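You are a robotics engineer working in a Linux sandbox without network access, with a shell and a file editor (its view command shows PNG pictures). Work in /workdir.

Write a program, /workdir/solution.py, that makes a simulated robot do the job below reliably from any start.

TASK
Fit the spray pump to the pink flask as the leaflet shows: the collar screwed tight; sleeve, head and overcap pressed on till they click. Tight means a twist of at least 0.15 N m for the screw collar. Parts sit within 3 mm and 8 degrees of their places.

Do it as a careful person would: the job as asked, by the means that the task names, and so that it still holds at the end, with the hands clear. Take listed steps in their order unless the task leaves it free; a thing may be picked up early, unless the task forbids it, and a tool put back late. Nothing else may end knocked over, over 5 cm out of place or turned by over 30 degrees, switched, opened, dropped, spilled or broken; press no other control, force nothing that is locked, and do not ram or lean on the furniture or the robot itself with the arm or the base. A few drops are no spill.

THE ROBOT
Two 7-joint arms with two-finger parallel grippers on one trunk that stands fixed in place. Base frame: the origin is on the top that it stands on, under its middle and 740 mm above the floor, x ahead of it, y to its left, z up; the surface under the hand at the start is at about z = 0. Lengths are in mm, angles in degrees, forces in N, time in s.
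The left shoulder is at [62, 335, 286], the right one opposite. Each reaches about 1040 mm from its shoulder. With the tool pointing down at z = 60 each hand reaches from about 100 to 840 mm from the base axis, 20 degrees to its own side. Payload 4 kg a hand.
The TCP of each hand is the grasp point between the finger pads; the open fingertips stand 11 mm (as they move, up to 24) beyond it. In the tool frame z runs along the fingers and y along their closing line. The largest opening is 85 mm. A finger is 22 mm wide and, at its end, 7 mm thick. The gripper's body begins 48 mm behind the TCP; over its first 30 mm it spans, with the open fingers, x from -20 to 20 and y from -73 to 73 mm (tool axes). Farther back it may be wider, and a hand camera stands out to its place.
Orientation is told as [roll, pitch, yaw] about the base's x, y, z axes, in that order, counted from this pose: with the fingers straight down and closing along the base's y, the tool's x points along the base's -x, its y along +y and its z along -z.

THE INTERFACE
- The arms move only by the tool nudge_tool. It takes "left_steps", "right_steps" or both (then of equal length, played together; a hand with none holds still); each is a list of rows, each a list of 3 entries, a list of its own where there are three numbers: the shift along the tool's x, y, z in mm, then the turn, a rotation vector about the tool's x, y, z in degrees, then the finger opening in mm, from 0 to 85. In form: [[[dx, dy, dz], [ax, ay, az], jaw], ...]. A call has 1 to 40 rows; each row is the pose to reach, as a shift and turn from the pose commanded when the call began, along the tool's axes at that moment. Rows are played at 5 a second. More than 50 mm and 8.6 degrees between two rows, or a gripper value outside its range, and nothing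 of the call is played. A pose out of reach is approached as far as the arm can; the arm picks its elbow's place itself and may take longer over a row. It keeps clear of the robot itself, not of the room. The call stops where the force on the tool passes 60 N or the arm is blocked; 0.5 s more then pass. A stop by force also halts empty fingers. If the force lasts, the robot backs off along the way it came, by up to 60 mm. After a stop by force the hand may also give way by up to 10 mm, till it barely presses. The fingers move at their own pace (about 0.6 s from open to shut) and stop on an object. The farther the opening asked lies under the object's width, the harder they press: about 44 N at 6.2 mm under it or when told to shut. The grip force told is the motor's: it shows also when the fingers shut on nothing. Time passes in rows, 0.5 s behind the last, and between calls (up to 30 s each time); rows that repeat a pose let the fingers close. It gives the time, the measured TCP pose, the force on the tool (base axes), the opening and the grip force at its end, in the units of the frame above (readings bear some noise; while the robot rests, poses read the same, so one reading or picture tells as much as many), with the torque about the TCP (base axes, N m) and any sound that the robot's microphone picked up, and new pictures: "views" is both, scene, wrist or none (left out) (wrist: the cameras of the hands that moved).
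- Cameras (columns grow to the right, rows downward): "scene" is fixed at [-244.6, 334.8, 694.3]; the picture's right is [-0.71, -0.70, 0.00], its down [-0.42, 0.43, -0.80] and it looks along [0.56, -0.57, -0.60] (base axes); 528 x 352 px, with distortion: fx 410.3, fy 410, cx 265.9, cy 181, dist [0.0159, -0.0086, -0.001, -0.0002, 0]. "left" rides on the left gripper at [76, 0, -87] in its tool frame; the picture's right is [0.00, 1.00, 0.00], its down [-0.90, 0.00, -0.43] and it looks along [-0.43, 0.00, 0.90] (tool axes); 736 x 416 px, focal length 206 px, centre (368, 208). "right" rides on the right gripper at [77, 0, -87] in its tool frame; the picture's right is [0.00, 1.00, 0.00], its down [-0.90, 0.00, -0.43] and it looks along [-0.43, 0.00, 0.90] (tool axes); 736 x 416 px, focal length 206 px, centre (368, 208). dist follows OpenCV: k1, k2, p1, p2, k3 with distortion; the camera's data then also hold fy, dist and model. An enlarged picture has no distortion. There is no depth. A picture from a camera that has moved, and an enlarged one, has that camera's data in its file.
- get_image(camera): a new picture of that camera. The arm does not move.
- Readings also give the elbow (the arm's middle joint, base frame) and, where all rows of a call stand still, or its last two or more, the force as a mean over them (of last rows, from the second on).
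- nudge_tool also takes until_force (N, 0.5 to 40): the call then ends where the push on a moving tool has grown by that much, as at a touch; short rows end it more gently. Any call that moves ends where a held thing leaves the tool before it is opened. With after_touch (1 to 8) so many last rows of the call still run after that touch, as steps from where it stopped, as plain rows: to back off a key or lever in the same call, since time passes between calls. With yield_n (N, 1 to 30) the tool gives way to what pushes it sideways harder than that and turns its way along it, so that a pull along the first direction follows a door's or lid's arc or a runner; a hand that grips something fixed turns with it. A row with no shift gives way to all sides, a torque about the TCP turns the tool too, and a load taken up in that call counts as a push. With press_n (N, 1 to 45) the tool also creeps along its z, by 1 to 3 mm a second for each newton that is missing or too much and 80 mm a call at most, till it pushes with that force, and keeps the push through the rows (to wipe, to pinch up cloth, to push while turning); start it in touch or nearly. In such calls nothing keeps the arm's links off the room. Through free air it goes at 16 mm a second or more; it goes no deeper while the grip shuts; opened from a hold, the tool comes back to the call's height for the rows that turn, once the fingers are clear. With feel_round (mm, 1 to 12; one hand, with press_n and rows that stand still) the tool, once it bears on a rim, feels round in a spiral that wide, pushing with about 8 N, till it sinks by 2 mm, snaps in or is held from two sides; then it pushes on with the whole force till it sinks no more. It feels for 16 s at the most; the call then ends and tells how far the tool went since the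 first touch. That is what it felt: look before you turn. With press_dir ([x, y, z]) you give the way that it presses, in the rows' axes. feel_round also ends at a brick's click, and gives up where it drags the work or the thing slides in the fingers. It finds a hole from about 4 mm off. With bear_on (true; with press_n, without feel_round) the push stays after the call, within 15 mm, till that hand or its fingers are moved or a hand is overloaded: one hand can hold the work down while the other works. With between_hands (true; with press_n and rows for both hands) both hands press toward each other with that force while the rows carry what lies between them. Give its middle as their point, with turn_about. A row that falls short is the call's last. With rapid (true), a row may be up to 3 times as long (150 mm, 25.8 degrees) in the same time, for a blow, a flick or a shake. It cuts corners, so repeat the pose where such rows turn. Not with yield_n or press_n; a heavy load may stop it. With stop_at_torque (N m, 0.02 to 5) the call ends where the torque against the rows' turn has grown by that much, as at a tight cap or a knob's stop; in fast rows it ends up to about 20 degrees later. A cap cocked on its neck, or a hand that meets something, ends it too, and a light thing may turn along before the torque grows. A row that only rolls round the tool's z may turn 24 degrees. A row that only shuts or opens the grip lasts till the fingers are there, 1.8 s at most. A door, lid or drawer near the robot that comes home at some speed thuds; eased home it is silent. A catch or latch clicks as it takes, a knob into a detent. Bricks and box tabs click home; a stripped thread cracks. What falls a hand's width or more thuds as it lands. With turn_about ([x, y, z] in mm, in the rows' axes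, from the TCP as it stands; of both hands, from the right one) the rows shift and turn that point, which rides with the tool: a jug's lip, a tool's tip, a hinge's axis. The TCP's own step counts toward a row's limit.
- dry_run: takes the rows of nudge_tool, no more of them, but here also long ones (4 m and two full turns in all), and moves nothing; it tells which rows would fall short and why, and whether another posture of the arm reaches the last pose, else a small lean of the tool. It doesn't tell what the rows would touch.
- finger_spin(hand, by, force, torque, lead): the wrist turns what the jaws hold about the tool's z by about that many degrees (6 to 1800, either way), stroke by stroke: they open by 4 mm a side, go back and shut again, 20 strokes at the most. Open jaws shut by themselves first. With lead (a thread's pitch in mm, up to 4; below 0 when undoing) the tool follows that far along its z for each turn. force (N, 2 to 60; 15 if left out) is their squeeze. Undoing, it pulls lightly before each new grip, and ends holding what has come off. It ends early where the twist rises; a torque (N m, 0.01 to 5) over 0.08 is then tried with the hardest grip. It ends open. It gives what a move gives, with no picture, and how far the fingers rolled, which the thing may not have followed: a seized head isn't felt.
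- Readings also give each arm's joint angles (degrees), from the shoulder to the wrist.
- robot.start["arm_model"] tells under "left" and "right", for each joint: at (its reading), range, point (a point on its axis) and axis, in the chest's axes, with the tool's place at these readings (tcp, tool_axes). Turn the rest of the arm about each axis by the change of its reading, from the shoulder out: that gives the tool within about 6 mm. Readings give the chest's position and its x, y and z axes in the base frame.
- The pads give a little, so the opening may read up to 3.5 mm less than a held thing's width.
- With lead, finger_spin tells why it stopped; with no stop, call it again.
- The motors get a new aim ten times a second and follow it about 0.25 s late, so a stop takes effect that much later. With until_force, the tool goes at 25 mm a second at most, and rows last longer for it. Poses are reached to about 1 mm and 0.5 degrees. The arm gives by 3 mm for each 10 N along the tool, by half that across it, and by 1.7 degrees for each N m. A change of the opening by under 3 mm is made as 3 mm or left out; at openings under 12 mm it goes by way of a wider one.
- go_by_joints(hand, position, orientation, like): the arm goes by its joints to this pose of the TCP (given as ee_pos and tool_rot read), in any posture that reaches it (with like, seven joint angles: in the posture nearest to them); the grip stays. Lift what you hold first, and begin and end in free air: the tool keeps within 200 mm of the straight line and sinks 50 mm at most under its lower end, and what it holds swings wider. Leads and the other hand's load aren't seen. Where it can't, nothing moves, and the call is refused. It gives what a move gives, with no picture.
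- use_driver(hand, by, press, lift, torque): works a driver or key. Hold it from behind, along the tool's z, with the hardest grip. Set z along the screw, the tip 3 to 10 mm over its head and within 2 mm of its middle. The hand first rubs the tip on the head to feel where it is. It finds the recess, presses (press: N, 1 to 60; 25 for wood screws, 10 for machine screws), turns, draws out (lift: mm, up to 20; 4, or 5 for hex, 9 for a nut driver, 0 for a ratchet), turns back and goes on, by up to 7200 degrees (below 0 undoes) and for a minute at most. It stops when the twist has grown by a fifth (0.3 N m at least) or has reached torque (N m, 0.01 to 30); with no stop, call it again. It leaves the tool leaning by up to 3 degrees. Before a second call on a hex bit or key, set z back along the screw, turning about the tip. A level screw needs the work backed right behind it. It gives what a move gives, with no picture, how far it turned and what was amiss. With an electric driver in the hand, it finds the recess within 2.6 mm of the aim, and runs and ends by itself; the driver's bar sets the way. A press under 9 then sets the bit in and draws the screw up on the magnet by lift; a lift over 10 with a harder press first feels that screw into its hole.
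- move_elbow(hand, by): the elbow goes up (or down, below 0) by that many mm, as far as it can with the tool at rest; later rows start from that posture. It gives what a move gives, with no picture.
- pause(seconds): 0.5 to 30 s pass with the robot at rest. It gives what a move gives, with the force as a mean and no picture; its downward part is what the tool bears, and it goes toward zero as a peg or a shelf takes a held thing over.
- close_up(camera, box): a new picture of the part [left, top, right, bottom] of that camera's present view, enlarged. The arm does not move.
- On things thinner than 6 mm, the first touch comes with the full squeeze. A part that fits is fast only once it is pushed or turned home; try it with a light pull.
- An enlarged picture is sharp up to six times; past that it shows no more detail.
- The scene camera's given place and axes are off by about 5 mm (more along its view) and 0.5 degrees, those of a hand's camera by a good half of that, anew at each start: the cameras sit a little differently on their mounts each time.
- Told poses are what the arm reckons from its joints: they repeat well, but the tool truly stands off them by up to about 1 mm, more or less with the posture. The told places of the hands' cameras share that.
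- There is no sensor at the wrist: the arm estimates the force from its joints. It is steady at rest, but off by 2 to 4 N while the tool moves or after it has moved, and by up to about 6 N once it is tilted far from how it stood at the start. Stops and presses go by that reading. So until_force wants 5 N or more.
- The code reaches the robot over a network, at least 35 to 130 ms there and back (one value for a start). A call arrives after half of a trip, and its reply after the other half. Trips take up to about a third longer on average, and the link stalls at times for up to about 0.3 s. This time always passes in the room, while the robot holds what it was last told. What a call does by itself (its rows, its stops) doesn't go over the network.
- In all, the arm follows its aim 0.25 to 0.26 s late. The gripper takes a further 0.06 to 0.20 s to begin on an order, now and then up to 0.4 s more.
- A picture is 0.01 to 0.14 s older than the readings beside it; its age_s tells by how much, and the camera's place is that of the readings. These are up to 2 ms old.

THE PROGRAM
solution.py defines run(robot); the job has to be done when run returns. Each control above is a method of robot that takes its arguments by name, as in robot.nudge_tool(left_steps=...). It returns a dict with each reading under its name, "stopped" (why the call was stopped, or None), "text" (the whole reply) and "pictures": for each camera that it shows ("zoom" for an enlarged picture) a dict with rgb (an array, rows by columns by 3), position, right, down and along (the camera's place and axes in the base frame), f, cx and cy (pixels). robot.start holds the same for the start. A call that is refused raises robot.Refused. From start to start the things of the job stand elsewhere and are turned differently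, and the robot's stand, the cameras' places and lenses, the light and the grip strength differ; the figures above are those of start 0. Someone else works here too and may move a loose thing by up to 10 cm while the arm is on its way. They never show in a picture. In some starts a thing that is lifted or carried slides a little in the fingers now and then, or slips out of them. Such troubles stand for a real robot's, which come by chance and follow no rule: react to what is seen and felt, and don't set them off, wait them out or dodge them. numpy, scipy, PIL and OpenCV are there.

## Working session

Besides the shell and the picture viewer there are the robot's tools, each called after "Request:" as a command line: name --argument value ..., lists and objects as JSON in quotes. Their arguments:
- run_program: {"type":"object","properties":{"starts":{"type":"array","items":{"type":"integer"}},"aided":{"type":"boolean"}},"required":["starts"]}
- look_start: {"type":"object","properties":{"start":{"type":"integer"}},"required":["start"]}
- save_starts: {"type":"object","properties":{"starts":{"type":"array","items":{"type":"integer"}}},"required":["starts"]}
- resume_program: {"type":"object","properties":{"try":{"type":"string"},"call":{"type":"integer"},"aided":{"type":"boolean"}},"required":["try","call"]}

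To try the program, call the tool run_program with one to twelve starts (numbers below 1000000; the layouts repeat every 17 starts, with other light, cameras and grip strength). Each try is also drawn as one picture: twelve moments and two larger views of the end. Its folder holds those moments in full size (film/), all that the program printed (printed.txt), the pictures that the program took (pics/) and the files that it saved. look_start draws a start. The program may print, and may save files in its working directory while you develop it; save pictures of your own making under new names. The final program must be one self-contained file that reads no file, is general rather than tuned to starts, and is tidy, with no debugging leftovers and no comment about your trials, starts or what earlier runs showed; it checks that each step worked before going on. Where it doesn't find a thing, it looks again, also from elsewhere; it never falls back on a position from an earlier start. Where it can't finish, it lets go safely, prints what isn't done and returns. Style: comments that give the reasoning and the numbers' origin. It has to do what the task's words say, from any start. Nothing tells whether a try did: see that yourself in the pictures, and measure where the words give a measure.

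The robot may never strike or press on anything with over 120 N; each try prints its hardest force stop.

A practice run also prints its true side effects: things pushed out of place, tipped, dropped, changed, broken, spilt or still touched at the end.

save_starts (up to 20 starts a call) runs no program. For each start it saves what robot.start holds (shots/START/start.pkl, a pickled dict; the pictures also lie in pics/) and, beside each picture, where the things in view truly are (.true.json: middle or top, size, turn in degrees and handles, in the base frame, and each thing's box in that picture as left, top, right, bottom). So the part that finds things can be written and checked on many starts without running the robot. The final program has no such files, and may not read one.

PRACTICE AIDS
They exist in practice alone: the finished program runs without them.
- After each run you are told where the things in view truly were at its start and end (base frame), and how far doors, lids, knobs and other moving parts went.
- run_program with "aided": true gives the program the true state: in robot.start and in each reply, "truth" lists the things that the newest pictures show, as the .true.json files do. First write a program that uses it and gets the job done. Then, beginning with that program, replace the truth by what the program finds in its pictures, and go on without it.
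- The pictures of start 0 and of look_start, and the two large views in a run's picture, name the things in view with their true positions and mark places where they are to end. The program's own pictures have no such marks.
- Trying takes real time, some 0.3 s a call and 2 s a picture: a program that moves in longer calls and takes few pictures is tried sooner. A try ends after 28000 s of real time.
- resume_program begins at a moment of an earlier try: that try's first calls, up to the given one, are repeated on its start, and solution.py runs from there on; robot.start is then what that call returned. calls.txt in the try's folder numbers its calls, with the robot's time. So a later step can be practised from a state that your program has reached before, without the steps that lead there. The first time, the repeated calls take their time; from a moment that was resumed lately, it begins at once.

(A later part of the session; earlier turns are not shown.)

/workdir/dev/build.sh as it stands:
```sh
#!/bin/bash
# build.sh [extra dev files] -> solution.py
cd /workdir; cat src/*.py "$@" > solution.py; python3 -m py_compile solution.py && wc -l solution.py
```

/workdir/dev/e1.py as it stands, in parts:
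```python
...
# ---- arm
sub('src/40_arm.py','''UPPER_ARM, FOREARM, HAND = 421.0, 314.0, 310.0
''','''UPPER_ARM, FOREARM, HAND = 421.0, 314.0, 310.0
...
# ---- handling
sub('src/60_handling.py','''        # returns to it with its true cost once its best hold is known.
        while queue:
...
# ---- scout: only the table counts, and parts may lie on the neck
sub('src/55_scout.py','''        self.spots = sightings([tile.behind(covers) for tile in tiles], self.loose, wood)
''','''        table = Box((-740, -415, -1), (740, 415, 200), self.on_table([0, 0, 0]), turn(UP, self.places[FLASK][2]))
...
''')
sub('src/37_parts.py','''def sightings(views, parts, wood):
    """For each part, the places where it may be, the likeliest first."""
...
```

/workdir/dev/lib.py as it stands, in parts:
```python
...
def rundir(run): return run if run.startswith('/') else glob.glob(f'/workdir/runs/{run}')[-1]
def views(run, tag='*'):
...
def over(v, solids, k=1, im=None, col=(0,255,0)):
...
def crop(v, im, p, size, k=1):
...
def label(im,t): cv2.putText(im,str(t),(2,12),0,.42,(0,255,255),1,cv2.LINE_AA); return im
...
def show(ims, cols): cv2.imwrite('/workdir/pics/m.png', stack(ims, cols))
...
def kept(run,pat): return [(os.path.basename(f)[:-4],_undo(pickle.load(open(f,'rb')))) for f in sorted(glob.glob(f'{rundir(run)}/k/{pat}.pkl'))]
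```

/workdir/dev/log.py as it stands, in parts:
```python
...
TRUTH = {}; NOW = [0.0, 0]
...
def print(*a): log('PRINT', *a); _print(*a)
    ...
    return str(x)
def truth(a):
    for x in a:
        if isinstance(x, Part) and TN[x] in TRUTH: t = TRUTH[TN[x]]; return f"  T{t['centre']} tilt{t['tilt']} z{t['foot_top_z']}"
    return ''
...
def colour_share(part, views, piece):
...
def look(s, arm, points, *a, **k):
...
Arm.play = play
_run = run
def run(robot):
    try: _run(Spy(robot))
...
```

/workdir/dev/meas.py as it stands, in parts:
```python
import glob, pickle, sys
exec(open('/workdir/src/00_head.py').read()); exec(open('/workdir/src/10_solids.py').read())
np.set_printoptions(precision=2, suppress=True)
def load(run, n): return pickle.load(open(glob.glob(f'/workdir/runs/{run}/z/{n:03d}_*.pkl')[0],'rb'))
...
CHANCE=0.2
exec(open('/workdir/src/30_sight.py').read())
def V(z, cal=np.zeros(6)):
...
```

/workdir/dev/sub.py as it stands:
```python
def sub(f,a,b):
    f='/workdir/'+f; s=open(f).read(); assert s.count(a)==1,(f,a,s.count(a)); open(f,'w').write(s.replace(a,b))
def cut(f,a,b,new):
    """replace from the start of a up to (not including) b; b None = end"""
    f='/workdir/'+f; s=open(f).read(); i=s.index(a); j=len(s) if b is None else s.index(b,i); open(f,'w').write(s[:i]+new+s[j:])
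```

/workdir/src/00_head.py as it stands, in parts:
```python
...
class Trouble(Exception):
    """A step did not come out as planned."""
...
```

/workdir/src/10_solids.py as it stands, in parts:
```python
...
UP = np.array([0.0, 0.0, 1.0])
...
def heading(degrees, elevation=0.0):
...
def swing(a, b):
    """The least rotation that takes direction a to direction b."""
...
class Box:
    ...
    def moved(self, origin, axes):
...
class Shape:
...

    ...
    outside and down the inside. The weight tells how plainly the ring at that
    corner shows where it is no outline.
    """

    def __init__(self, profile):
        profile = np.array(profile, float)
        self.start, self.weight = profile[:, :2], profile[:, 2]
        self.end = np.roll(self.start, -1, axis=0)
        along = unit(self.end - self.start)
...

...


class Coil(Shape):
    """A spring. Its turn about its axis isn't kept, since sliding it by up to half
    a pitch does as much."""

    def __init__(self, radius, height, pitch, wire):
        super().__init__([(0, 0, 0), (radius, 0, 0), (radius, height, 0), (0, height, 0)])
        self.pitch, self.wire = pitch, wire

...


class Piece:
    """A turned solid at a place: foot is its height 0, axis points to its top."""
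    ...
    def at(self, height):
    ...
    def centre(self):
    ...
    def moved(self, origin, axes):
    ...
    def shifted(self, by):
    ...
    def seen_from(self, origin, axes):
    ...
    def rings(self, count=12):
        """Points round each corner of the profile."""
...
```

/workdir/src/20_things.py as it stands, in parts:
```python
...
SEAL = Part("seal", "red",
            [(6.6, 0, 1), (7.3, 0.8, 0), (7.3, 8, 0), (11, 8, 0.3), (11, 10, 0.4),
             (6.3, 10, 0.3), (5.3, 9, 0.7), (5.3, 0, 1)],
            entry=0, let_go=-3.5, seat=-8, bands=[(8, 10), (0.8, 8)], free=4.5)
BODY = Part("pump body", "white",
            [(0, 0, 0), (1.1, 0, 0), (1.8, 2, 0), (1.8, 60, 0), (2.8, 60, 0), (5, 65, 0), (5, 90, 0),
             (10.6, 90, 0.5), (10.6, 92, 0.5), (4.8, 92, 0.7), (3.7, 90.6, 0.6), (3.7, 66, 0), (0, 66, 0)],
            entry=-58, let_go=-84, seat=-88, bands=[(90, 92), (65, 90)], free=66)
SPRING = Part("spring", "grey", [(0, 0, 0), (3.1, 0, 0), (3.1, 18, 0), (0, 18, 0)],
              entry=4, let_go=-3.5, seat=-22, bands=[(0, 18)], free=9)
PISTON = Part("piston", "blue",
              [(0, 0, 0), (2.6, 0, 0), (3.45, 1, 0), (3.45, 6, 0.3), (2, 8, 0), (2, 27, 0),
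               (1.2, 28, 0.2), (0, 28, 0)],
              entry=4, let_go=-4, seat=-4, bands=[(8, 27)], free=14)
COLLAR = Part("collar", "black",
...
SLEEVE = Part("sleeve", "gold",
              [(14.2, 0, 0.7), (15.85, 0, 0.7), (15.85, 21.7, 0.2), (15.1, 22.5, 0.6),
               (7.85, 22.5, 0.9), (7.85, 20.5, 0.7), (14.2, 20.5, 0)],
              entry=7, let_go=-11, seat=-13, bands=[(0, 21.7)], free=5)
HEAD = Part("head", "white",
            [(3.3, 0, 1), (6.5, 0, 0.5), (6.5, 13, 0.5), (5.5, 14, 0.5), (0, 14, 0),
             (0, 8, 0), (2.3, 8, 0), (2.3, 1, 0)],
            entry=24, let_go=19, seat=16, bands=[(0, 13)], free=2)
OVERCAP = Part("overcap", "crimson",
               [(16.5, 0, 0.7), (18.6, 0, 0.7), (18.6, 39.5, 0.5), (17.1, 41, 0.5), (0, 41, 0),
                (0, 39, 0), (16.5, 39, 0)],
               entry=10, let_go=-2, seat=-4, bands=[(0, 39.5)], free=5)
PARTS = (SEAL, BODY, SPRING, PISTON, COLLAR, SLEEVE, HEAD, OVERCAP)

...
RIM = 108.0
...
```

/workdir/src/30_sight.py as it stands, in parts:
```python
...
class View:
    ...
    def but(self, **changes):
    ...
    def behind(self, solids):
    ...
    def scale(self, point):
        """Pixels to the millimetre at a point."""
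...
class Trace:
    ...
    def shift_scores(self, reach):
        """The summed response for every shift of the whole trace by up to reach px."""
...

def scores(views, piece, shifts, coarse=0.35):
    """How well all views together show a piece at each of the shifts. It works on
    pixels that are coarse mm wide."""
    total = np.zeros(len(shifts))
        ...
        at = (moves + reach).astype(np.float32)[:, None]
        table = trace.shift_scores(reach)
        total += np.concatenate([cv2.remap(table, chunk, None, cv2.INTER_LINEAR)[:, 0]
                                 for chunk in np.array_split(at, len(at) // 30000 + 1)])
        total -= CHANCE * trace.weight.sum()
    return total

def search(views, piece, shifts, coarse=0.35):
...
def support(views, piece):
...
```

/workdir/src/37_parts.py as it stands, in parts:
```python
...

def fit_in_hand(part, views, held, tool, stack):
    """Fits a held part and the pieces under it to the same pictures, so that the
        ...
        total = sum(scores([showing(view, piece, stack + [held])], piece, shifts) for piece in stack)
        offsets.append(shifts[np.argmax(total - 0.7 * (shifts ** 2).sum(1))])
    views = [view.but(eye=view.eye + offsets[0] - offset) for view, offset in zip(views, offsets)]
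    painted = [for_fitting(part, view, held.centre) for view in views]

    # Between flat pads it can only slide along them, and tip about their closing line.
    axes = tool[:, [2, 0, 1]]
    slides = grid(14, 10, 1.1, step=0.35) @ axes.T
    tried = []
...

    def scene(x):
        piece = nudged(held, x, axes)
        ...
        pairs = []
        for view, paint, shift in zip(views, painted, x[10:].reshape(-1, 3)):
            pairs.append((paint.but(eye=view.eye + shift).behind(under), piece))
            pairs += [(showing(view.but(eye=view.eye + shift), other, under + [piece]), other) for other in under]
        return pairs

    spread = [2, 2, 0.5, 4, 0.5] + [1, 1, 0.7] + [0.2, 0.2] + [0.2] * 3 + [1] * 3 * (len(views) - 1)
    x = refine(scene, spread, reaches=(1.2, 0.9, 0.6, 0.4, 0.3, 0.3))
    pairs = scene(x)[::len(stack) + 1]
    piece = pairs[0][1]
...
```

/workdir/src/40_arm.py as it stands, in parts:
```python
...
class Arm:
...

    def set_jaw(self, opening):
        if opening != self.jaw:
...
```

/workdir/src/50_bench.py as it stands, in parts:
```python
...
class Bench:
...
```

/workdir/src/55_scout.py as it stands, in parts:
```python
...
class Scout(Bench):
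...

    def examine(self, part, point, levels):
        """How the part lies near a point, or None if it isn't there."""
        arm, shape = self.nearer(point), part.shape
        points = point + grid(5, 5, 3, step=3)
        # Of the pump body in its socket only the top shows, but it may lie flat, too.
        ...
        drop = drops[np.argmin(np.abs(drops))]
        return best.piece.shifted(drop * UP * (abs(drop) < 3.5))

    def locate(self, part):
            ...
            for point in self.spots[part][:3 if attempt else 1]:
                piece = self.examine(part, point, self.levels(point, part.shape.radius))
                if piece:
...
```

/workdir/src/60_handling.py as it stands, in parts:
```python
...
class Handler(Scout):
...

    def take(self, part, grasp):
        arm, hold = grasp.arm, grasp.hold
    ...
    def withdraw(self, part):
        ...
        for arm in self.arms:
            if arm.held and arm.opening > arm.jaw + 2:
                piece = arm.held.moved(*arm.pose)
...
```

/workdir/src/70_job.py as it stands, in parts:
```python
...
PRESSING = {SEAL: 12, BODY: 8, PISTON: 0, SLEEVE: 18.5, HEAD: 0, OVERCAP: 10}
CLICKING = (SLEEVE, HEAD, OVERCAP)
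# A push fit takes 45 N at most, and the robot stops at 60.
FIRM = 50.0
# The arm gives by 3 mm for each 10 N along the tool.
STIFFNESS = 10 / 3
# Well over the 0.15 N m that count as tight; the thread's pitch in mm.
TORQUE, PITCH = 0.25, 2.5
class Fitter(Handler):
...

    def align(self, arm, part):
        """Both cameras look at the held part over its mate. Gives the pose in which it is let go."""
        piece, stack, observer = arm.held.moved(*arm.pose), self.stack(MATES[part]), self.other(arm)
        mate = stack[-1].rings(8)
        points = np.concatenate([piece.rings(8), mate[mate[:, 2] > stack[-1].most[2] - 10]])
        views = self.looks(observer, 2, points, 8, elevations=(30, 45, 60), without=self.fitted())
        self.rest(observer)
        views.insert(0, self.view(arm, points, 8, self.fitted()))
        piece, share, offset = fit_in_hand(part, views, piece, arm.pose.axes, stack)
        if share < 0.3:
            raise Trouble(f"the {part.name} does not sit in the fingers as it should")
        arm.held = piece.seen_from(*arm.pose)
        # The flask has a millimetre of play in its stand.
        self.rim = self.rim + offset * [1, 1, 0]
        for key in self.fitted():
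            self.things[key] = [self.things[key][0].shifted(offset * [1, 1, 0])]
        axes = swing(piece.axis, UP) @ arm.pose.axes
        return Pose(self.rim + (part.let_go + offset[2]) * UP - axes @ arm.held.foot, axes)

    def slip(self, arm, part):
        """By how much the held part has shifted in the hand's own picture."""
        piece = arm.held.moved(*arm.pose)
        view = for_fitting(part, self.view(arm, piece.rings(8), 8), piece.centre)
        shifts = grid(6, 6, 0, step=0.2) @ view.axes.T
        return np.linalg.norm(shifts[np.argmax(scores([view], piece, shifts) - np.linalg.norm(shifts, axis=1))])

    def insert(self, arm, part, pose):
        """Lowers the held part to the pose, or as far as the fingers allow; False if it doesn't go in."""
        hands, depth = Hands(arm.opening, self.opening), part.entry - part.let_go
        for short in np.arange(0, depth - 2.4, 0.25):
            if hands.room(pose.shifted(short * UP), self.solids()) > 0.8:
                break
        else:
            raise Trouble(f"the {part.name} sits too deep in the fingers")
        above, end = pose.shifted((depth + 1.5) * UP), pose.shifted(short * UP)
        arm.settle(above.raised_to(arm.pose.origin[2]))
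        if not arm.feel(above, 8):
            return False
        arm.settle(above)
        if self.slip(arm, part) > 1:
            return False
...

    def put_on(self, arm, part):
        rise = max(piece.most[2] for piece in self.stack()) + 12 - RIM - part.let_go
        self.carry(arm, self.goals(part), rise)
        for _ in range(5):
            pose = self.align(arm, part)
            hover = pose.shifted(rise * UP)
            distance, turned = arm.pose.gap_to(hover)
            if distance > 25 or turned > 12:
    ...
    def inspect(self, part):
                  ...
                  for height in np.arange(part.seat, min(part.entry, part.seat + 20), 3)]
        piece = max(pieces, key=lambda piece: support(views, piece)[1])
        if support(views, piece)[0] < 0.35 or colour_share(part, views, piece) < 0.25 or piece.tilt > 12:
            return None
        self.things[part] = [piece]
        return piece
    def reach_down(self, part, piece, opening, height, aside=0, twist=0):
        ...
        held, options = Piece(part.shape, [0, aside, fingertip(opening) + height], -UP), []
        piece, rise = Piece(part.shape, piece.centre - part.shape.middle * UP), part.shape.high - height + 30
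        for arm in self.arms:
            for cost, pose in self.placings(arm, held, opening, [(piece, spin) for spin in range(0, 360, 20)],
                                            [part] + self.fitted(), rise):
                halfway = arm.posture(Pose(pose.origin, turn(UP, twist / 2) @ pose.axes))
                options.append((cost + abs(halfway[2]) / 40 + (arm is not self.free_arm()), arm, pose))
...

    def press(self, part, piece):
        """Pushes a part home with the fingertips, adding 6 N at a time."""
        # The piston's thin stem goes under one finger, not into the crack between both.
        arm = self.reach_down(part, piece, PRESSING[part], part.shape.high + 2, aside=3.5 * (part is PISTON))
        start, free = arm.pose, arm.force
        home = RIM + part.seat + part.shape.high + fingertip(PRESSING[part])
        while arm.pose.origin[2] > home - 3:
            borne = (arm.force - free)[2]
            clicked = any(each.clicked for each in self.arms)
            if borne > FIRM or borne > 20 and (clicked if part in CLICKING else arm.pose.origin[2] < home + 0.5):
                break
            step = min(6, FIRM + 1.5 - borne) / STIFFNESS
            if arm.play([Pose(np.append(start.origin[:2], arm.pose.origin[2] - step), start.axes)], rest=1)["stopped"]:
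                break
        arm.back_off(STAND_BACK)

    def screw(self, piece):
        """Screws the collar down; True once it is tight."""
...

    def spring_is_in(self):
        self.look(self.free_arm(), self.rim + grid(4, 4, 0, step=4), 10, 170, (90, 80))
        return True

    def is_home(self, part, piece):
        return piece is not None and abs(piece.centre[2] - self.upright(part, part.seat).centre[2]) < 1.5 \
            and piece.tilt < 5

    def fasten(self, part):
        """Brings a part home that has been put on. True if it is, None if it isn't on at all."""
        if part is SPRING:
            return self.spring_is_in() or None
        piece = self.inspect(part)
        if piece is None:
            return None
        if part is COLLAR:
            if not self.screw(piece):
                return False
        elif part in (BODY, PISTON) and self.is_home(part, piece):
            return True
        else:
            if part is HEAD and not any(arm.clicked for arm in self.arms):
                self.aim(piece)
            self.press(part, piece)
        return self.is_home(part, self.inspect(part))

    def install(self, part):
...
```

```bash
cd /workdir/dev; cat > e2.py <<'EOF'
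from sub import *
sub('src/37_parts.py','def fit_in_hand(part, views, held, tool, stack):','def fit_in_hand(views, held, tool, stack):')
sub('src/37_parts.py','total - 0.7 * (shifts ** 2).sum(1)','total - 1.5 * (shifts ** 2).sum(1)')
sub('src/37_parts.py','''    painted = [for_fitting(part, view, held.centre) for view in views]
''','')
cut('src/37_parts.py','    slides = grid(14, 10, 1.1, step=0.35)','    def scene(x):','''    slides = grid(14, 10, 1.1, step=max(held.shape.detail, 0.2)) @ axes.T
    tried = []
    for tip in (0, 2, 4, 7, 10, 14, 18, 24, 30, 37, 45):
        for sign in {1, -1 if tip else 1}:
            piece = nudged(held, np.array([0, 0, 0, sign * tip, 0]), axes)
            total = scores(views, piece, slides, held.shape.detail) - 0.4 * np.linalg.norm(slides, axis=1)
            tried.append((total.max() - 0.15 * tip - 2 * (tip > 0), piece.shifted(slides[np.argmax(total)])))
    held = max(tried, key=lambda entry: entry[0])[1]

''')
sub('src/37_parts.py','''        for view, paint, shift in zip(views, painted, x[10:].reshape(-1, 3)):
            pairs.append((paint.but(eye=view.eye + shift).behind(under), piece))
            pairs += [(showing(view.but(eye=view.eye + shift), other, under + [piece]), other) for other in under]
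''','''        for view, shift in zip(views, x[10:].reshape(-1, 3)):
            view = view.but(eye=view.eye + shift)
            pairs += [(showing(view, each, [piece] + under), each) for each in [piece] + under]
''')
sub('src/37_parts.py','''    spread = [2, 2, 0.5, 4, 0.5] + [1, 1, 0.7] + [0.2, 0.2] + [0.2] * 3 + [1] * 3 * (len(views) - 1)
    x = refine(scene, spread, reaches=(1.2, 0.9, 0.6, 0.4, 0.3, 0.3))
''','''    spread = [2, 2, 0.5, 1.5, 0.5] + [1, 1, 0.7] + [0.2, 0.2] + [0.2] * 3 + [1] * 3 * (len(views) - 1)
    x = refine(scene, spread, reaches=np.minimum([1.2, 0.9, 0.6, 0.4, 0.3, 0.3], 3.5 * held.shape.detail))
''')
sub('src/10_solids.py','''    corner shows where it is no outline.
    """

''','''    corner shows where it is no outline.
    """

    # How wide (mm) pixels may be for its edges to show apart.
    detail = 0.35

''')
sub('src/10_solids.py','''    a pitch does as much."""

''','''    a pitch does as much."""

    detail = 0.14

''')
sub('src/20_things.py','''PARTS = (SEAL''','''# Against the table the spring is found as a solid; against the fingers only its wire tells it.
WIRE = Coil(3.05, 18, 2.17, 0.65)
PARTS = (SEAL''')
EOF
python3 e2.py; cat > t30.py <<'EOF'
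from lib import *
import re
for run in sys.argv[1:]:
  log=open(rundir(run)+'/log.txt').read()
  for n,k in kept(run,'*fit_in_hand*'):
    if isinstance(k[0],Part): part,vs,held,tool,st=k
    else: vs,held,tool,st=k; part=None
    for s in [held]+st+[x for v in vs for x in v.solids if isinstance(x,Piece)]: s.shape.__dict__.setdefault('detail',.35)
    if part is SPRING: held=Piece(WIRE,held.foot,held.axis)
    t0=time.time(); piece,sh,off=fit_in_hand(vs,held,tool,st)
    m=re.search(r'\[%d\] align .*(T\[.*)'%int(n[:4]),log)
    print(n[:4],n[17:],piece.at(piece.shape.high/2),f'tilt{piece.tilt:.1f} prior{held.tilt:.1f} {sh:.2f}',off,m and m.group(1),f'{time.time()-t0:.1f}s')
EOF
python3 t30.py 017_start15
```

```text
0118 seal [348.58 100.94 123.99] tilt0.8 prior0.2 0.61 [-0.81  0.82 -0.44] T[350.0, 100.0, 124.0] tilt0 z[119.0, 129.0]  0.5s
0137 seal [348.84 101.25 121.44] tilt0.3 prior0.3 0.53 [-0.17  0.96  0.22] T[350.0, 100.0, 122.0] tilt1 z[117.0, 127.0]  0.5s
0147 seal [348.74 101.09 126.06] tilt0.5 prior0.3 0.45 [-0.35 -0.51 -0.41] T[350.0, 100.0, 126.0] tilt1 z[120.0, 131.0]  0.5s
0167 seal [347.62 101.08 122.58] tilt0.5 prior0.3 0.63 [ 0.76  0.27 -0.5 ] T[349.0, 100.0, 123.0] tilt0 z[118.0, 128.0]  0.6s
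0186 seal [349.21 101.66 121.58] tilt0.1 prior0.1 0.47 [0.01 0.61 0.51] T[350.0, 100.0, 123.0] tilt1 z[118.0, 128.0]  0.5s
0263 body [348.85 103.89 168.67] tilt0.6 prior0.3 0.74 [-1.03 -1.41  0.59] T[350.0, 103.0, 168.0] tilt1 z[122.0, 214.0]  0.7s
0323 spring [346.74 101.68 132.69] tilt0.2 prior0.0 0.33 [ 0.09 -0.35 -0.11] T[348.0, 101.0, 132.0] tilt0 z[123.0, 141.0]  1.7s
0333 spring [349.24 101.49 132.85] tilt4.0 prior0.3 0.33 [-0.    0.2  -0.08] T[350.0, 101.0, 132.0] tilt4 z[123.0, 142.0]  1.6s
0352 spring [347.6  102.09 132.04] tilt0.3 prior0.2 0.29 [-0.27  0.1  -0.13] T[348.0, 102.0, 129.0] tilt5 z[120.0, 138.0]  1.6s
0362 spring [346.69 103.46 129.9 ] tilt0.0 prior0.1 0.33 [-0.21 -0.17 -0.29] T[348.0, 102.0, 130.0] tilt8 z[120.0, 139.0]  1.6s
0412 piston [348.48  99.62 137.98] tilt0.2 prior0.2 0.65 [ 0.57 -0.79  0.23] T[349.0, 100.0, 138.0] tilt0 z[124.0, 152.0]  0.6s
0495 collar [347.25 100.34 156.77] tilt0.1 prior0.1 0.69 [-0.49  0.28 -0.19] T[348.0, 100.0, 157.0] tilt0 z[144.0, 169.0]  0.8s
0572 sleeve [347.33 100.96 155.84] tilt0.2 prior0.2 0.72 [ 1.24  0.63 -0.13] T[348.0, 101.0, 156.0] tilt0 z[144.0, 167.0]  0.8s
0655 head [349.43 102.2  151.34] tilt0.3 prior0.2 0.58 [ 0.12 -0.18 -0.34] T[350.0, 102.0, 151.0] tilt0 z[144.0, 158.0]  0.9s
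0675 head [349.05 101.36 146.67] tilt0.5 prior0.5 0.57 [-0.19  0.35 -0.49] T[350.0, 101.0, 147.0] tilt0 z[140.0, 154.0]  0.8s
0692 head [348.57 100.88 146.73] tilt0.4 prior0.4 0.55 [-0.34 -0.68 -0.67] T[349.0, 100.0, 147.0] tilt0 z[140.0, 154.0]  0.9s
0711 head [347.34 100.86 147.11] tilt0.4 prior0.4 0.61 [-0.06  0.27 -0.25] T[348.0, 100.0, 147.0] tilt0 z[140.0, 154.0]  0.8s
0729 head [348.47 101.27 147.76] tilt7.1 prior0.3 0.57 [ 0.31  0.11 -0.4 ] T[350.0, 100.0, 148.0] tilt1 z[141.0, 155.0]  0.8s
0777 head [349.46 100.84 151.66] tilt0.8 prior0.0 0.47 [-0.29 -0.03 -0.34] T[350.0, 101.0, 151.0] tilt0 z[144.0, 158.0]  0.9s
0787 head [349.24 100.41 150.31] tilt0.2 prior0.1 0.46 [ 0.35 -0.1  -0.27] T[350.0, 101.0, 150.0] tilt5 z[142.0, 158.0]  0.8s
0804 head [347.88 102.34 146.98] tilt0.9 prior0.2 0.54 [-0.07  0.44 -0.25] T[349.0, 101.0, 147.0] tilt4 z[139.0, 154.0]  0.8s
0814 head [349.35 100.44 150.7 ] tilt0.0 prior0.1 0.62 [ 0.43 -0.12 -0.37] T[350.0, 100.0, 151.0] tilt0 z[144.0, 158.0]  0.8s
0833 head [347.89 101.74 146.75] tilt0.3 prior0.3 0.60 [-0.35 -0.38 -0.51] T[349.0, 101.0, 147.0] tilt0 z[140.0, 154.0]  0.8s
0879 head [349.01 101.53 151.46] tilt0.1 prior0.1 0.57 [ 0.17  0.11 -0.16] T[350.0, 101.0, 151.0] tilt0 z[144.0, 158.0]  0.8s
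0896 head [348.1  100.59 146.05] tilt0.1 prior0.2 0.57 [ 0.02  0.41 -0.34] T[349.0, 100.0, 146.0] tilt0 z[139.0, 153.0]  0.8s
0906 head [349.03 101.07 149.92] tilt0.4 prior0.4 0.58 [-0.17 -0.36 -0.43] T[350.0, 101.0, 150.0] tilt0 z[143.0, 157.0]  0.8s
0923 head [348.37 100.25 147.73] tilt0.3 prior0.3 0.56 [ 0.41  0.42 -0.34] T[349.0, 100.0, 148.0] tilt1 z[141.0, 155.0]  0.8s
0942 head [348.31 101.38 147.69] tilt0.1 prior0.1 0.58 [-0.46 -0.23 -0.63] T[349.0, 101.0, 148.0] tilt1 z[141.0, 155.0]  0.8s
0998 head [349.34 102.45 150.34] tilt0.4 prior0.2 0.56 [ 0.09 -0.23 -0.46] T[350.0, 102.0, 150.0] tilt0 z[143.0, 157.0]  0.8s
1008 head [349.26 100.62 150.14] tilt0.6 prior0.3 0.46 [-0.08 -0.13 -0.39] T[350.0, 101.0, 150.0] tilt5 z[142.0, 158.0]  0.8s
1019 head [348.78 100.42 150.21] tilt0.6 prior0.3 0.51 [ 0.01  0.02 -0.27] T[350.0, 100.0, 150.0] tilt2 z[142.0, 157.0]  0.8s
1038 head [348.34 101.01 146.64] tilt0.9 prior0.6 0.54 [-0.05  0.21 -0.39] T[349.0, 100.0, 147.0] tilt1 z[139.0, 154.0]  0.9s
1048 head [348.98 100.95 151.  ] tilt0.2 prior0.3 0.54 [ 0.08  0.02 -0.33] T[350.0, 100.0, 151.0] tilt0 z[144.0, 158.0]  0.8s
1104 head [349.52 101.33 149.96] tilt0.2 prior0.1 0.56 [ 0.39 -0.35 -0.47] T[350.0, 101.0, 150.0] tilt0 z[143.0, 157.0]  0.8s
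1122 head [348.41 100.63 146.94] tilt0.5 prior0.5 0.59 [-0.23 -0.21 -0.64] T[349.0, 100.0, 147.0] tilt0 z[140.0, 154.0]  0.8s
1141 head [348.38 100.58 147.24] tilt0.1 prior0.1 0.58 [-0.05  0.08 -0.52] T[349.0, 100.0, 147.0] tilt0 z[140.0, 154.0]  0.8s
1160 head [348.4  100.98 147.61] tilt0.3 prior0.3 0.59 [-0.07  0.23 -0.4 ] T[349.0, 100.0, 147.0] tilt0 z[140.0, 155.0]  0.8s
1170 head [348.73 100.4  150.73] tilt7.0 prior0.4 0.61 [-0.22 -0.64 -0.48] T[350.0, 100.0, 151.0] tilt7 z[143.0, 159.0]  0.9s
```

```bash
cd /workdir/dev; cat > t31.py <<'EOF'
from lib import *
ims=[]
for pat in ('0729*','0787*','0323*'):
  for n,k in kept('017_start15',pat):
    if 'fit_in' not in n: continue
    part,vs,held,tool,st=k
    if part is SPRING: held=Piece(WIRE,held.foot,held.axis)
    piece,sh,off=fit_in_hand(vs,held,tool,st)
    axes=tool[:,[2,0,1]]; slides=grid(5,5,1.1,step=.2)@axes.T
    print(n,[(t,[round(float(scores([v],nudged(held,np.array([0,0,0,t,0]),axes),slides,held.shape.detail).max())) for v in vs]) for t in (-7,-4,0,4,7)])
    for v in vs:
        mid=held.centre; kk=380/(v.scale(mid)*34)
        im=over(v,[piece],kk,None,(0,0,255))
        ims.append(label(crop(v,im,mid,380,kk),f'{n[:4]} {sh:.2f} {piece.tilt:.1f}'))
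show(ims,3)
EOF
python3 t31.py
```

```text
0729_fit_in_hand_head [(-7, [4, 4, 0]), (-4, [8, 4, 0]), (0, [12, 6, 0]), (4, [12, 4, 0]), (7, [13, 4, 0])]
0787_fit_in_hand_head [(-7, [6, 6, 0]), (-4, [7, 7, 0]), (0, [7, 7, 0]), (4, [8, 5, 0]), (7, [6, 4, 0])]
0323_fit_in_hand_spring [(-7, [2, -1, 1]), (-4, [2, 0, 1]), (0, [4, 0, 1]), (4, [1, 0, 1]), (7, [0, -1, 0])]
```

View /workdir/pics/m.png

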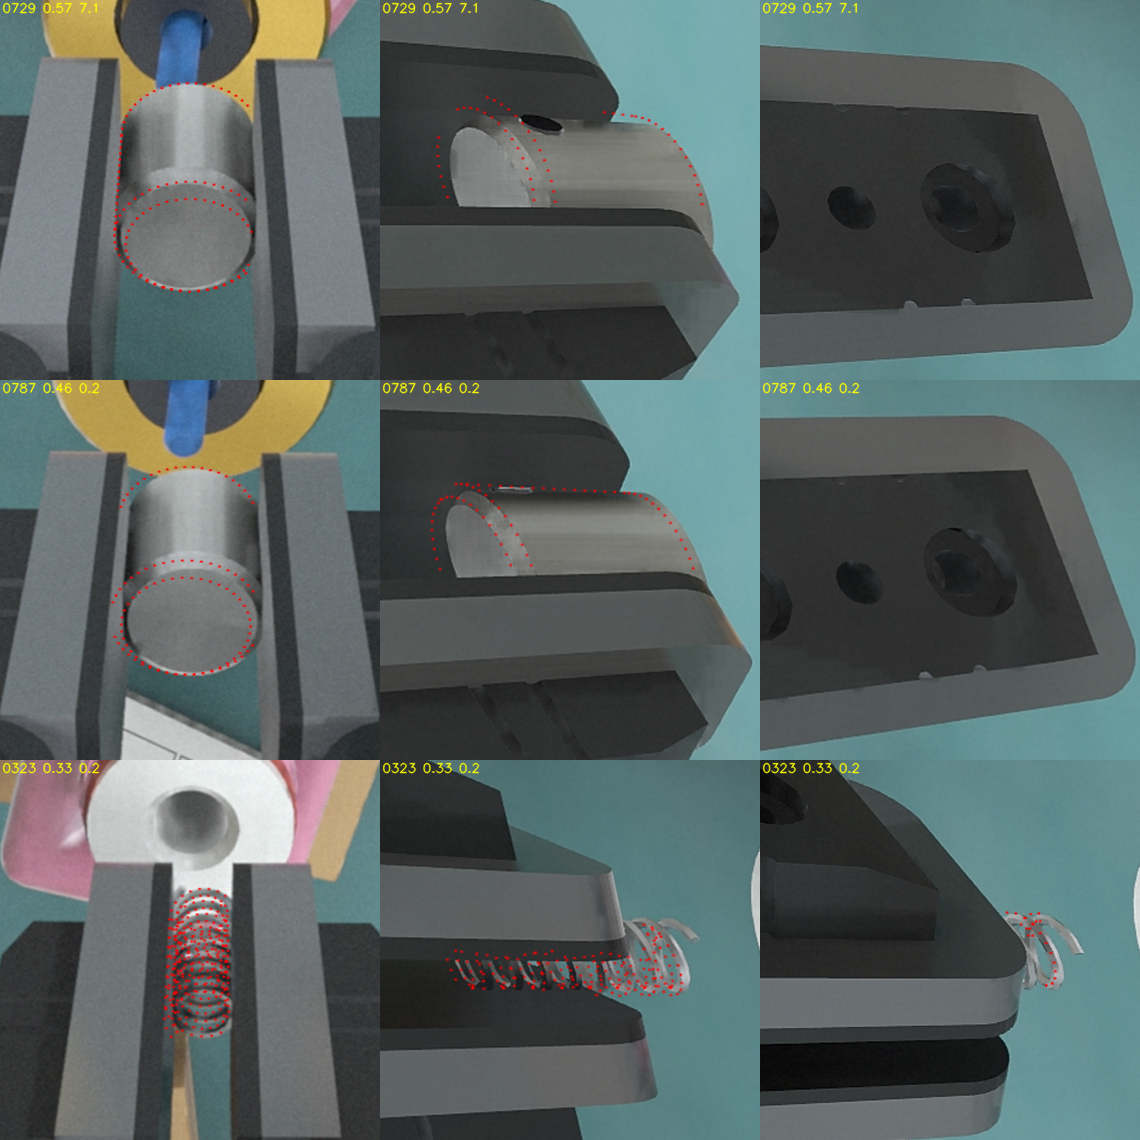

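```bash
cd /workdir/dev; cat > e3.py <<'EOF'
from sub import *
sub('src/30_sight.py','''def scores(views, piece, shifts, coarse=0.35):
    """How well all views together show a piece at each of the shifts. It works on
    pixels that are coarse mm wide."""''','''def scores(views, piece, shifts, coarse=0.35, slack=0.0):
    """How well all views together show a piece at each of the shifts. It works on
    pixels that are coarse mm wide, and forgives each view an error of slack mm."""''')
sub('src/30_sight.py','''        table = trace.shift_scores(reach)
''','''        table = trace.shift_scores(reach)
        if slack:
            table = cv2.dilate(table, disc(view, piece.centre, 2 * slack))
''')
sub('src/37_parts.py','''            total = scores(views, piece, slides, held.shape.detail) - 0.4 * np.linalg.norm(slides, axis=1)
            tried.append((total.max() - 0.15 * tip - 2 * (tip > 0), piece.shifted(slides[np.argmax(total)])))
''','''            total = (scores(views[:1], piece, slides, held.shape.detail) - 0.3 * np.linalg.norm(slides, axis=1)
                     + scores(views[1:], piece, slides, held.shape.detail, slack=0.5))
            tried.append((total.max() - 0.15 * tip - 3 * (tip > 0), piece.shifted(slides[np.argmax(total)])))
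''')
EOF
python3 e3.py; cat > t32.py <<'EOF'
from lib import *
import re
for run,pat in (a.split(':') for a in sys.argv[1:]):
  log=open(rundir(run)+'/log.txt').read()
  for n,k in kept(run,pat):
    if 'fit_in' not in n: continue
    if isinstance(k[0],Part): part,vs,held,tool,st=k
    else: vs,held,tool,st=k; part=None
    if part is SPRING: held=Piece(WIRE,held.foot,held.axis)
    m=re.search(r'\[%d\] align .*(T\[.*)'%int(n[:4]),log); print(n,m and m.group(1))
    for x in ([0,0,0,0,0],[3,0,0,0,0],[-4.4,0,0,0,0],[0,2.5,0,0,0],[2,-2,0,6,0]):
        piece,sh,off=fit_in_hand(vs,nudged(held,np.array(x,float),tool[:,[2,0,1]]),tool,st)
        print('   ',x,piece.foot,f'tilt{piece.tilt:.1f} {sh:.2f}')
EOF
python3 t32.py 017_start15:0323* 017_start15:0333* 017_start15:0729* 017_start15:0777* 017_start15:0118*
```

```text
0323_fit_in_hand_spring T[348.0, 101.0, 132.0] tilt0 z[123.0, 141.0] 
    [0, 0, 0, 0, 0] [346.74 101.6  123.87] tilt0.2 0.33
    [3, 0, 0, 0, 0] [346.65 101.87 121.37] tilt0.4 0.31
    [-4.4, 0, 0, 0, 0] [346.86 101.28 124.07] tilt0.1 0.34
    [0, 2.5, 0, 0, 0] [346.72 101.71 123.7 ] tilt0.2 0.33
    [2, -2, 0, 6, 0] [346.99 101.25 123.51] tilt5.4 0.32
0333_fit_in_hand_spring T[350.0, 101.0, 132.0] tilt4 z[123.0, 142.0] 
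    [0, 0, 0, 0, 0] [349.39 101.02 123.67] tilt3.9 0.33
    [3, 0, 0, 0, 0] [349.5  101.36 123.24] tilt0.2 0.29
    [-4.4, 0, 0, 0, 0] [349.49 100.66 125.21] tilt0.8 0.32
    [0, 2.5, 0, 0, 0] [349.42 100.89 123.86] tilt4.0 0.33
    [2, -2, 0, 6, 0] [349.32 102.   122.82] tilt5.8 0.30
0729_fit_in_hand_head T[350.0, 100.0, 148.0] tilt1 z[141.0, 155.0] 
    [0, 0, 0, 0, 0] [348.39 101.01 140.9 ] tilt0.3 0.60
    [3, 0, 0, 0, 0] [347.73 100.83 140.82] tilt7.1 0.57
    [-4.4, 0, 0, 0, 0] [348.46 100.88 140.92] tilt0.3 0.58
    [0, 2.5, 0, 0, 0] [348.38 101.   140.92] tilt0.3 0.60
    [2, -2, 0, 6, 0] [347.82 100.86 140.87] tilt5.7 0.55
0777_fit_in_hand_head T[350.0, 101.0, 151.0] tilt0 z[144.0, 158.0] 
    [0, 0, 0, 0, 0] [349.31 100.95 144.67] tilt0.8 0.53
    [3, 0, 0, 0, 0] [349.41 100.82 144.63] tilt0.7 0.48
    [-4.4, 0, 0, 0, 0] [349.35 100.91 144.65] tilt0.7 0.51
    [0, 2.5, 0, 0, 0] [349.31 100.95 144.67] tilt0.8 0.53
    [2, -2, 0, 6, 0] [348.84 100.54 144.79] tilt5.8 0.46
0118_fit_in_hand_seal T[350.0, 100.0, 124.0] tilt0 z[119.0, 129.0] 
    [0, 0, 0, 0, 0] [348.59 101.04 118.96] tilt0.8 0.61
    [3, 0, 0, 0, 0] [348.59 101.01 119.04] tilt0.8 0.61
    [-4.4, 0, 0, 0, 0] [348.62 101.01 119.03] tilt0.8 0.61
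    [0, 2.5, 0, 0, 0] [348.61 101.03 119.01] tilt0.8 0.61
    [2, -2, 0, 6, 0] [348.62 101.07 118.93] tilt0.9 0.62
```

```bash
cd /workdir; ls runs/017_start15/pics | sed -n '/^3[67]/p'; sed -n 372,377p runs/017_start15/calls.txt; ls runs/017_start15/pics | wc -l; ls runs/017_start15/pics | tail -3
```

```text
361_zoom.json
361_zoom.png
365_zoom.json
365_zoom.png
368_zoom.json
368_zoom.png
372_zoom.json
372_zoom.png
372 528.5 s nudge_tool
373 530.7 s nudge_tool
374 530.8 s dry_run
375 532.8 s nudge_tool
376 532.9 s close_up
377 533.1 s dry_run
476
993_zoom.png
997_zoom.json
997_zoom.png
```

```bash
cd /workdir; grep -n close_up runs/017_start15/calls.txt | awk -F: '{print NR": "$2}' | awk '$2==376 || $2==373|| $2==380'; python3 - <<'EOF'
import json,glob
for f in sorted(glob.glob('/workdir/runs/017_start15/pics/*_zoom.json'))[:400]:
    j=json.load(open(f)); p=j.get('position') or j.get('camera',{}).get('position')
    if p and abs(p[0]-349)<40 and abs(p[1]-100)<40 and p[2]>260: print(f[-14:],p)
EOF
```

```text
78: 376 532.9 s close_up
1296_zoom.json [348.3, 124.2, 387.2]
/417_zoom.json [348.7, 101.9, 277.5]
```

View /workdir/runs/017_start15/pics/417_zoom.png

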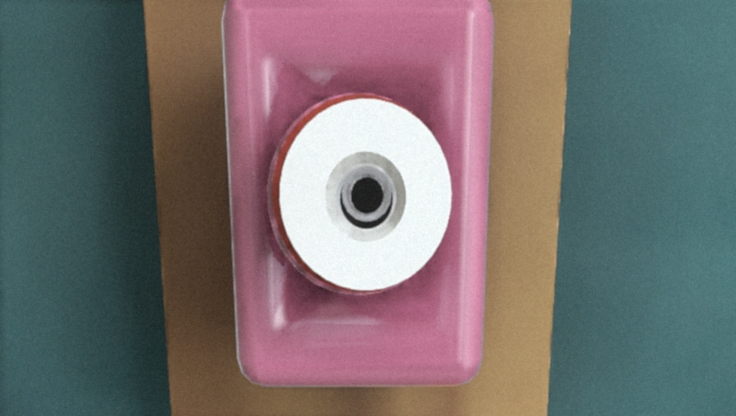

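```bash
cd /workdir/dev; cat > e4.py <<'EOF'
from sub import *
J='src/70_job.py'
cut(J,'CLICKING = (SLEEVE','# Well over the','''CLICKING = (SLEEVE, HEAD, OVERCAP)
# These rub from the first millimetre on; so hard (N) they are pushed while still held.
RUBBING = {SEAL: 22, PISTON: 22, HEAD: 10}
''')
cut(J,'    def align(self','    def put_on','''    def align(self, arm, part):
        """Both cameras look at the held part over its mate. Gives the pose in which it is let go."""
        piece, stack, observer = arm.held.moved(*arm.pose), self.stack(MATES[part]), self.other(arm)
        if part is SPRING:
            piece.shape = WIRE
        own, mate = piece.rings(8), stack[-1].rings(8)
        points = np.concatenate([own, mate[mate[:, 2] > stack[-1].most[2] - 10]])
        views = self.looks(observer, 2, points, 8, elevations=(30, 45, 60), without=self.fitted())
        self.rest(observer)
        views.insert(0, self.view(arm, points, 8, self.fitted()))
        # The flask has a millimetre of play in its stand, which is in the offset.
        piece, share, offset = fit_in_hand(views, piece, arm.pose.axes, stack)
        if share < (0.22 if part is SPRING else 0.3):
            raise Trouble(f"the {part.name} does not sit in the fingers as it should")
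        arm.held = piece.seen_from(*arm.pose)
        axes = swing(piece.axis, UP) @ arm.pose.axes
        return Pose(self.rim + offset + part.let_go * UP - axes @ arm.held.foot, axes)

    def slip(self, arm):
        """By how much the held part has shifted in the hand's own picture."""
        piece = arm.held.moved(*arm.pose)
        view = self.view(arm, piece.rings(8), 8)
        shifts = grid(6, 6, 0, step=0.15) @ view.axes.T
        total = scores([view], piece, shifts, piece.shape.detail) - 0.5 * np.linalg.norm(shifts, axis=1)
        return np.linalg.norm(shifts[np.argmax(total)])

    def insert(self, arm, part, pose):
        """Lowers the held part to the pose, or as far as the fingers allow; False if it doesn't go in."""
        hands, depth = Hands(arm.opening, self.opening), part.entry - part.let_go
        centred = pose.shifted(self.upright(part, part.let_go).foot - arm.held.moved(*pose).foot)
        for short in np.arange(0, depth - 2.4, 0.25):
            if hands.room(centred.shifted(short * UP), self.solids()) > 0.8:
                break
        else:
            raise Trouble(f"the {part.name} sits too deep in the fingers")
        above, end = pose.shifted((depth + 1.5) * UP), pose.shifted(short * UP)
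        arm.settle(above.raised_to(arm.pose.origin[2]))
        if not arm.feel(above, 8):
            return False
        arm.settle(above)
        self.check_hold(arm, part)
        if self.slip(arm) > 1:
            return False
        if part in RUBBING:
            # From here on it sticks: to lift it for another try would lift the flask.
            arm.push(end, lambda force: force > RUBBING[part])
            return True
        arm.feel(end, 12)
        self.check_hold(arm, part)
        return arm.pose.origin[2] - pose.origin[2] < max(min(depth - 2, short + 2.5), depth / 2)

''')
sub(J,'''        for _ in range(5):
            pose = self.align(arm, part)
''','''        for _ in range(5):
            self.check_hold(arm, part)
            pose = self.align(arm, part)
''')
sub(J,'''        piece = max(pieces, key=lambda piece: support(views, piece)[1])
        if support(views, piece)[0] < 0.35 or colour_share(part, views, piece) < 0.25 or piece.tilt > 12:
            return None
''','''        if max(support(views, piece)[0] for piece in pieces) < 0.5:
            perched = self.upright(part, part.entry - 2)
            pieces += [settled(views, nudged(perched, np.append(0 * UP, tip * heading(bearing)[:2])), (6, 6))
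                       for tip in (11, 22) for bearing in range(0, 360, 45)]
        piece = max(pieces, key=lambda piece: support(views, piece)[1])
        # A part that sticks askew is pressed straight; a loose one is taken off again.
        if (support(views, piece)[0] < 0.35 or colour_share(part, views, piece) < 0.25
                or piece.tilt > (30 if part in RUBBING else 10)):
            return None
''')
cut(J,'    def press(self','    def screw','''    def press(self, part, piece):
        """Pushes a part home with the fingertips, and no harder than that takes."""
        # The piston's thin stem goes under one finger, not into the crack between both.
        over = piece.most[2] - piece.centre[2] + part.shape.middle + 2
        arm = self.reach_down(part, piece, PRESSING[part], over, aside=3.5 * (part is PISTON))
        home = RIM + part.seat + part.shape.high + fingertip(PRESSING[part])

        def enough(force):
            return force > 10 and (self.clicked() if part in CLICKING else arm.pose.origin[2] < home + 0.5)

        arm.push(arm.pose.shifted((home - 3.5 - arm.pose.origin[2]) * UP), enough)
        arm.back_off(STAND_BACK)

    def clicked(self):
        return any(arm.clicked for arm in self.arms)

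''')
cut(J,'    def spring_is_in','    def fasten','''    def spring_is_in(self):
        """Seen from straight above, the pump body's black floor fills its bore,
        unless the spring's ring takes up half of that."""
        body = self.things[BODY][0]
        view = self.look(self.free_arm(), body.at(body.shape.high) + grid(4, 4, 0, step=4), 10, 170, (90,),
                         without=self.fitted())
        if view is None:
            # The hand has felt it go in, and there is no better evidence to be had.
            return True
        top = search([view], body, grid(3, 3, 0, step=0.15))[0].at(body.shape.high)
        bore = grid(2.8, 2.8, 0, step=0.2)
        inside, flange = (sampled(view, view.rgb.mean(2), top + points)[0]
                          for points in (bore[np.linalg.norm(bore, axis=1) < 2.8], grid(6, 6, 0, step=6)))
        return (inside < 0.3 * np.median(flange)).mean() < 0.78

    def is_home(self, part, piece):
        """With a margin for the measurement's error, inside the 3 mm and 8 degrees allowed."""
        return piece is not None and abs(piece.centre[2] - self.upright(part, part.seat).centre[2]) < 1.8 \\
            and piece.tilt < 6

''')
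sub(J,'''            if part is HEAD and not any(arm.clicked for arm in self.arms):''','''            if part is HEAD and not self.clicked():''')
sub(J,'''        return self.is_home(part, self.inspect(part))
''','''        return self.is_home(part, self.inspect(part)) and (part not in CLICKING or self.clicked())
''')
H='src/60_handling.py'
sub(H,'''    def take(self, part, grasp):''','''    def check_hold(self, arm, part):
        if not arm.gripping():
            raise Trouble(f"the {part.name} has slipped out of the fingers")

    def take(self, part, grasp):''')
sub(H,'if arm.held and arm.opening > arm.jaw + 2:','if arm.held and arm.gripping():')
sub('src/40_arm.py','''    def set_jaw(self, opening):''','''    def gripping(self):
        """Whether something keeps the fingers from the opening that they were told."""
        return self.opening > self.jaw + 1.2

    def set_jaw(self, opening):''')
S='src/55_scout.py'
sub(S,'''    def examine(self, part, point, levels):
        """How the part lies near a point, or None if it isn't there."""
        arm, shape = self.nearer(point), part.shape
''','''    def examine(self, part, point):
        """How the part lies near a point, or None if it isn't there."""
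        arm, shape = self.nearer(point), part.shape
        levels, perched = self.levels(point, shape.radius), np.linalg.norm(point - self.rim) < 45
        if perched:
            # On the neck it may have caught at any height.
            levels += list(point[2] - shape.middle + np.arange(-12, 13, 4))
''')
sub(S,'(abs(drop) < 3.5))','(abs(drop) < 3.5 and not perched))')
sub(S,'self.examine(part, point, self.levels(point, part.shape.radius))','self.examine(part, point)')
sub('src/20_things.py','entry=4, let_go=-4, seat=-4','entry=4, let_go=-3.6, seat=-4')
sub('dev/log.py','''_run = run
''','''_install = Fitter.install
def install(s, part):
    _install(s, part)
    if part is BODY and TRUTH: log('EMPTY', s.spring_is_in())
Fitter.install = install
_sampled = sampled
_sii = Fitter.spring_is_in
def spring_is_in(s):
    global sampled
    got = []
    def sampled(*a): got.append(_sampled(*a)); return got[-1]
    r = _sii(s); sampled = _sampled
    if got: log('   bore', np.percentile(got[-2][0], [10, 30, 50, 70, 90]), np.median(got[-1][0]), (got[-2][0] < .3 * np.median(got[-1][0])).mean())
    return r
Fitter.spring_is_in = spring_is_in
_run = run
''')
sub('dev/log.py',"def truth(a):\n    for x in a:\n","def truth(a):\n    for x in a:\n")
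EOF
python3 e4.py; cd ..; dev/build.sh dev/log.py
```

```text
2266 solution.py
```

```bash
cd /workdir/dev; cat > e5.py <<'EOF'
from sub import *
J='src/70_job.py'
sub(J,'''        piece, rise = Piece(part.shape, piece.centre - part.shape.middle * UP), part.shape.high - height + 30
        for arm in self.arms:
            for cost, pose in self.placings(arm, held, opening, [(piece, spin) for spin in range(0, 360, 20)],
                                            [part] + self.fitted(), rise):
''','''        goals = [(Piece(part.shape, piece.centre - part.shape.middle * UP), spin) for spin in range(0, 360, 20)]
        rise = part.shape.high - height + 30
        for arm in self.arms:
            for cost, pose in self.placings(arm, held, opening, goals, [part] + self.fitted(), rise):
''')
sub('dev/log.py',"""tilt{t['tilt']} z{t['foot_top_z']}\"""","""tilt{t['tilt']} z{t['foot_top_z']}" + (f" yaw{t.get('yaw')}" if x is HEAD else '')""")
sub('dev/log.py',"""def truth(a):
    for x in a:
""","""def truth(a):
    for x in a:
        if isinstance(x, Piece): x = next((p for p in PARTS if p.shape is x.shape), None)
""")
EOF
python3 e5.py; cd ..; dev/build.sh dev/log.py; python3 - <<'EOF'
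import json
j=json.load(open('/workdir/shots/15/pics/000_left.true.json')) if False else None
import glob
f=glob.glob('/workdir/shots/15/**/*scene*.true.json',recursive=True)[0]
j=json.load(open(f)); 
for t in (j if isinstance(j,list) else j.get('things',j)): 
    if 'head' in t['name'] or 'flask' in t['name']: print(t)
EOF
```

```text
2267 solution.py
{'name': 'spray head', 'centre': [354.0, -264.0, 7.0], 'size': [13.0, 13.0, 14.0], 'yaw': 128.0, 'tilt': 0, 'foot_top_z': [0.0, 14.0], 'box': [341, 169, 346, 176]}
{'name': 'square spray flask', 'centre': [350.0, 100.0, 58.0], 'size': [50.0, 36.0, 100.0], 'yaw': -90.0, 'tilt': 0, 'foot_top_z': [8.0, 108.0], 'box': [294, 188, 319, 230]}
```

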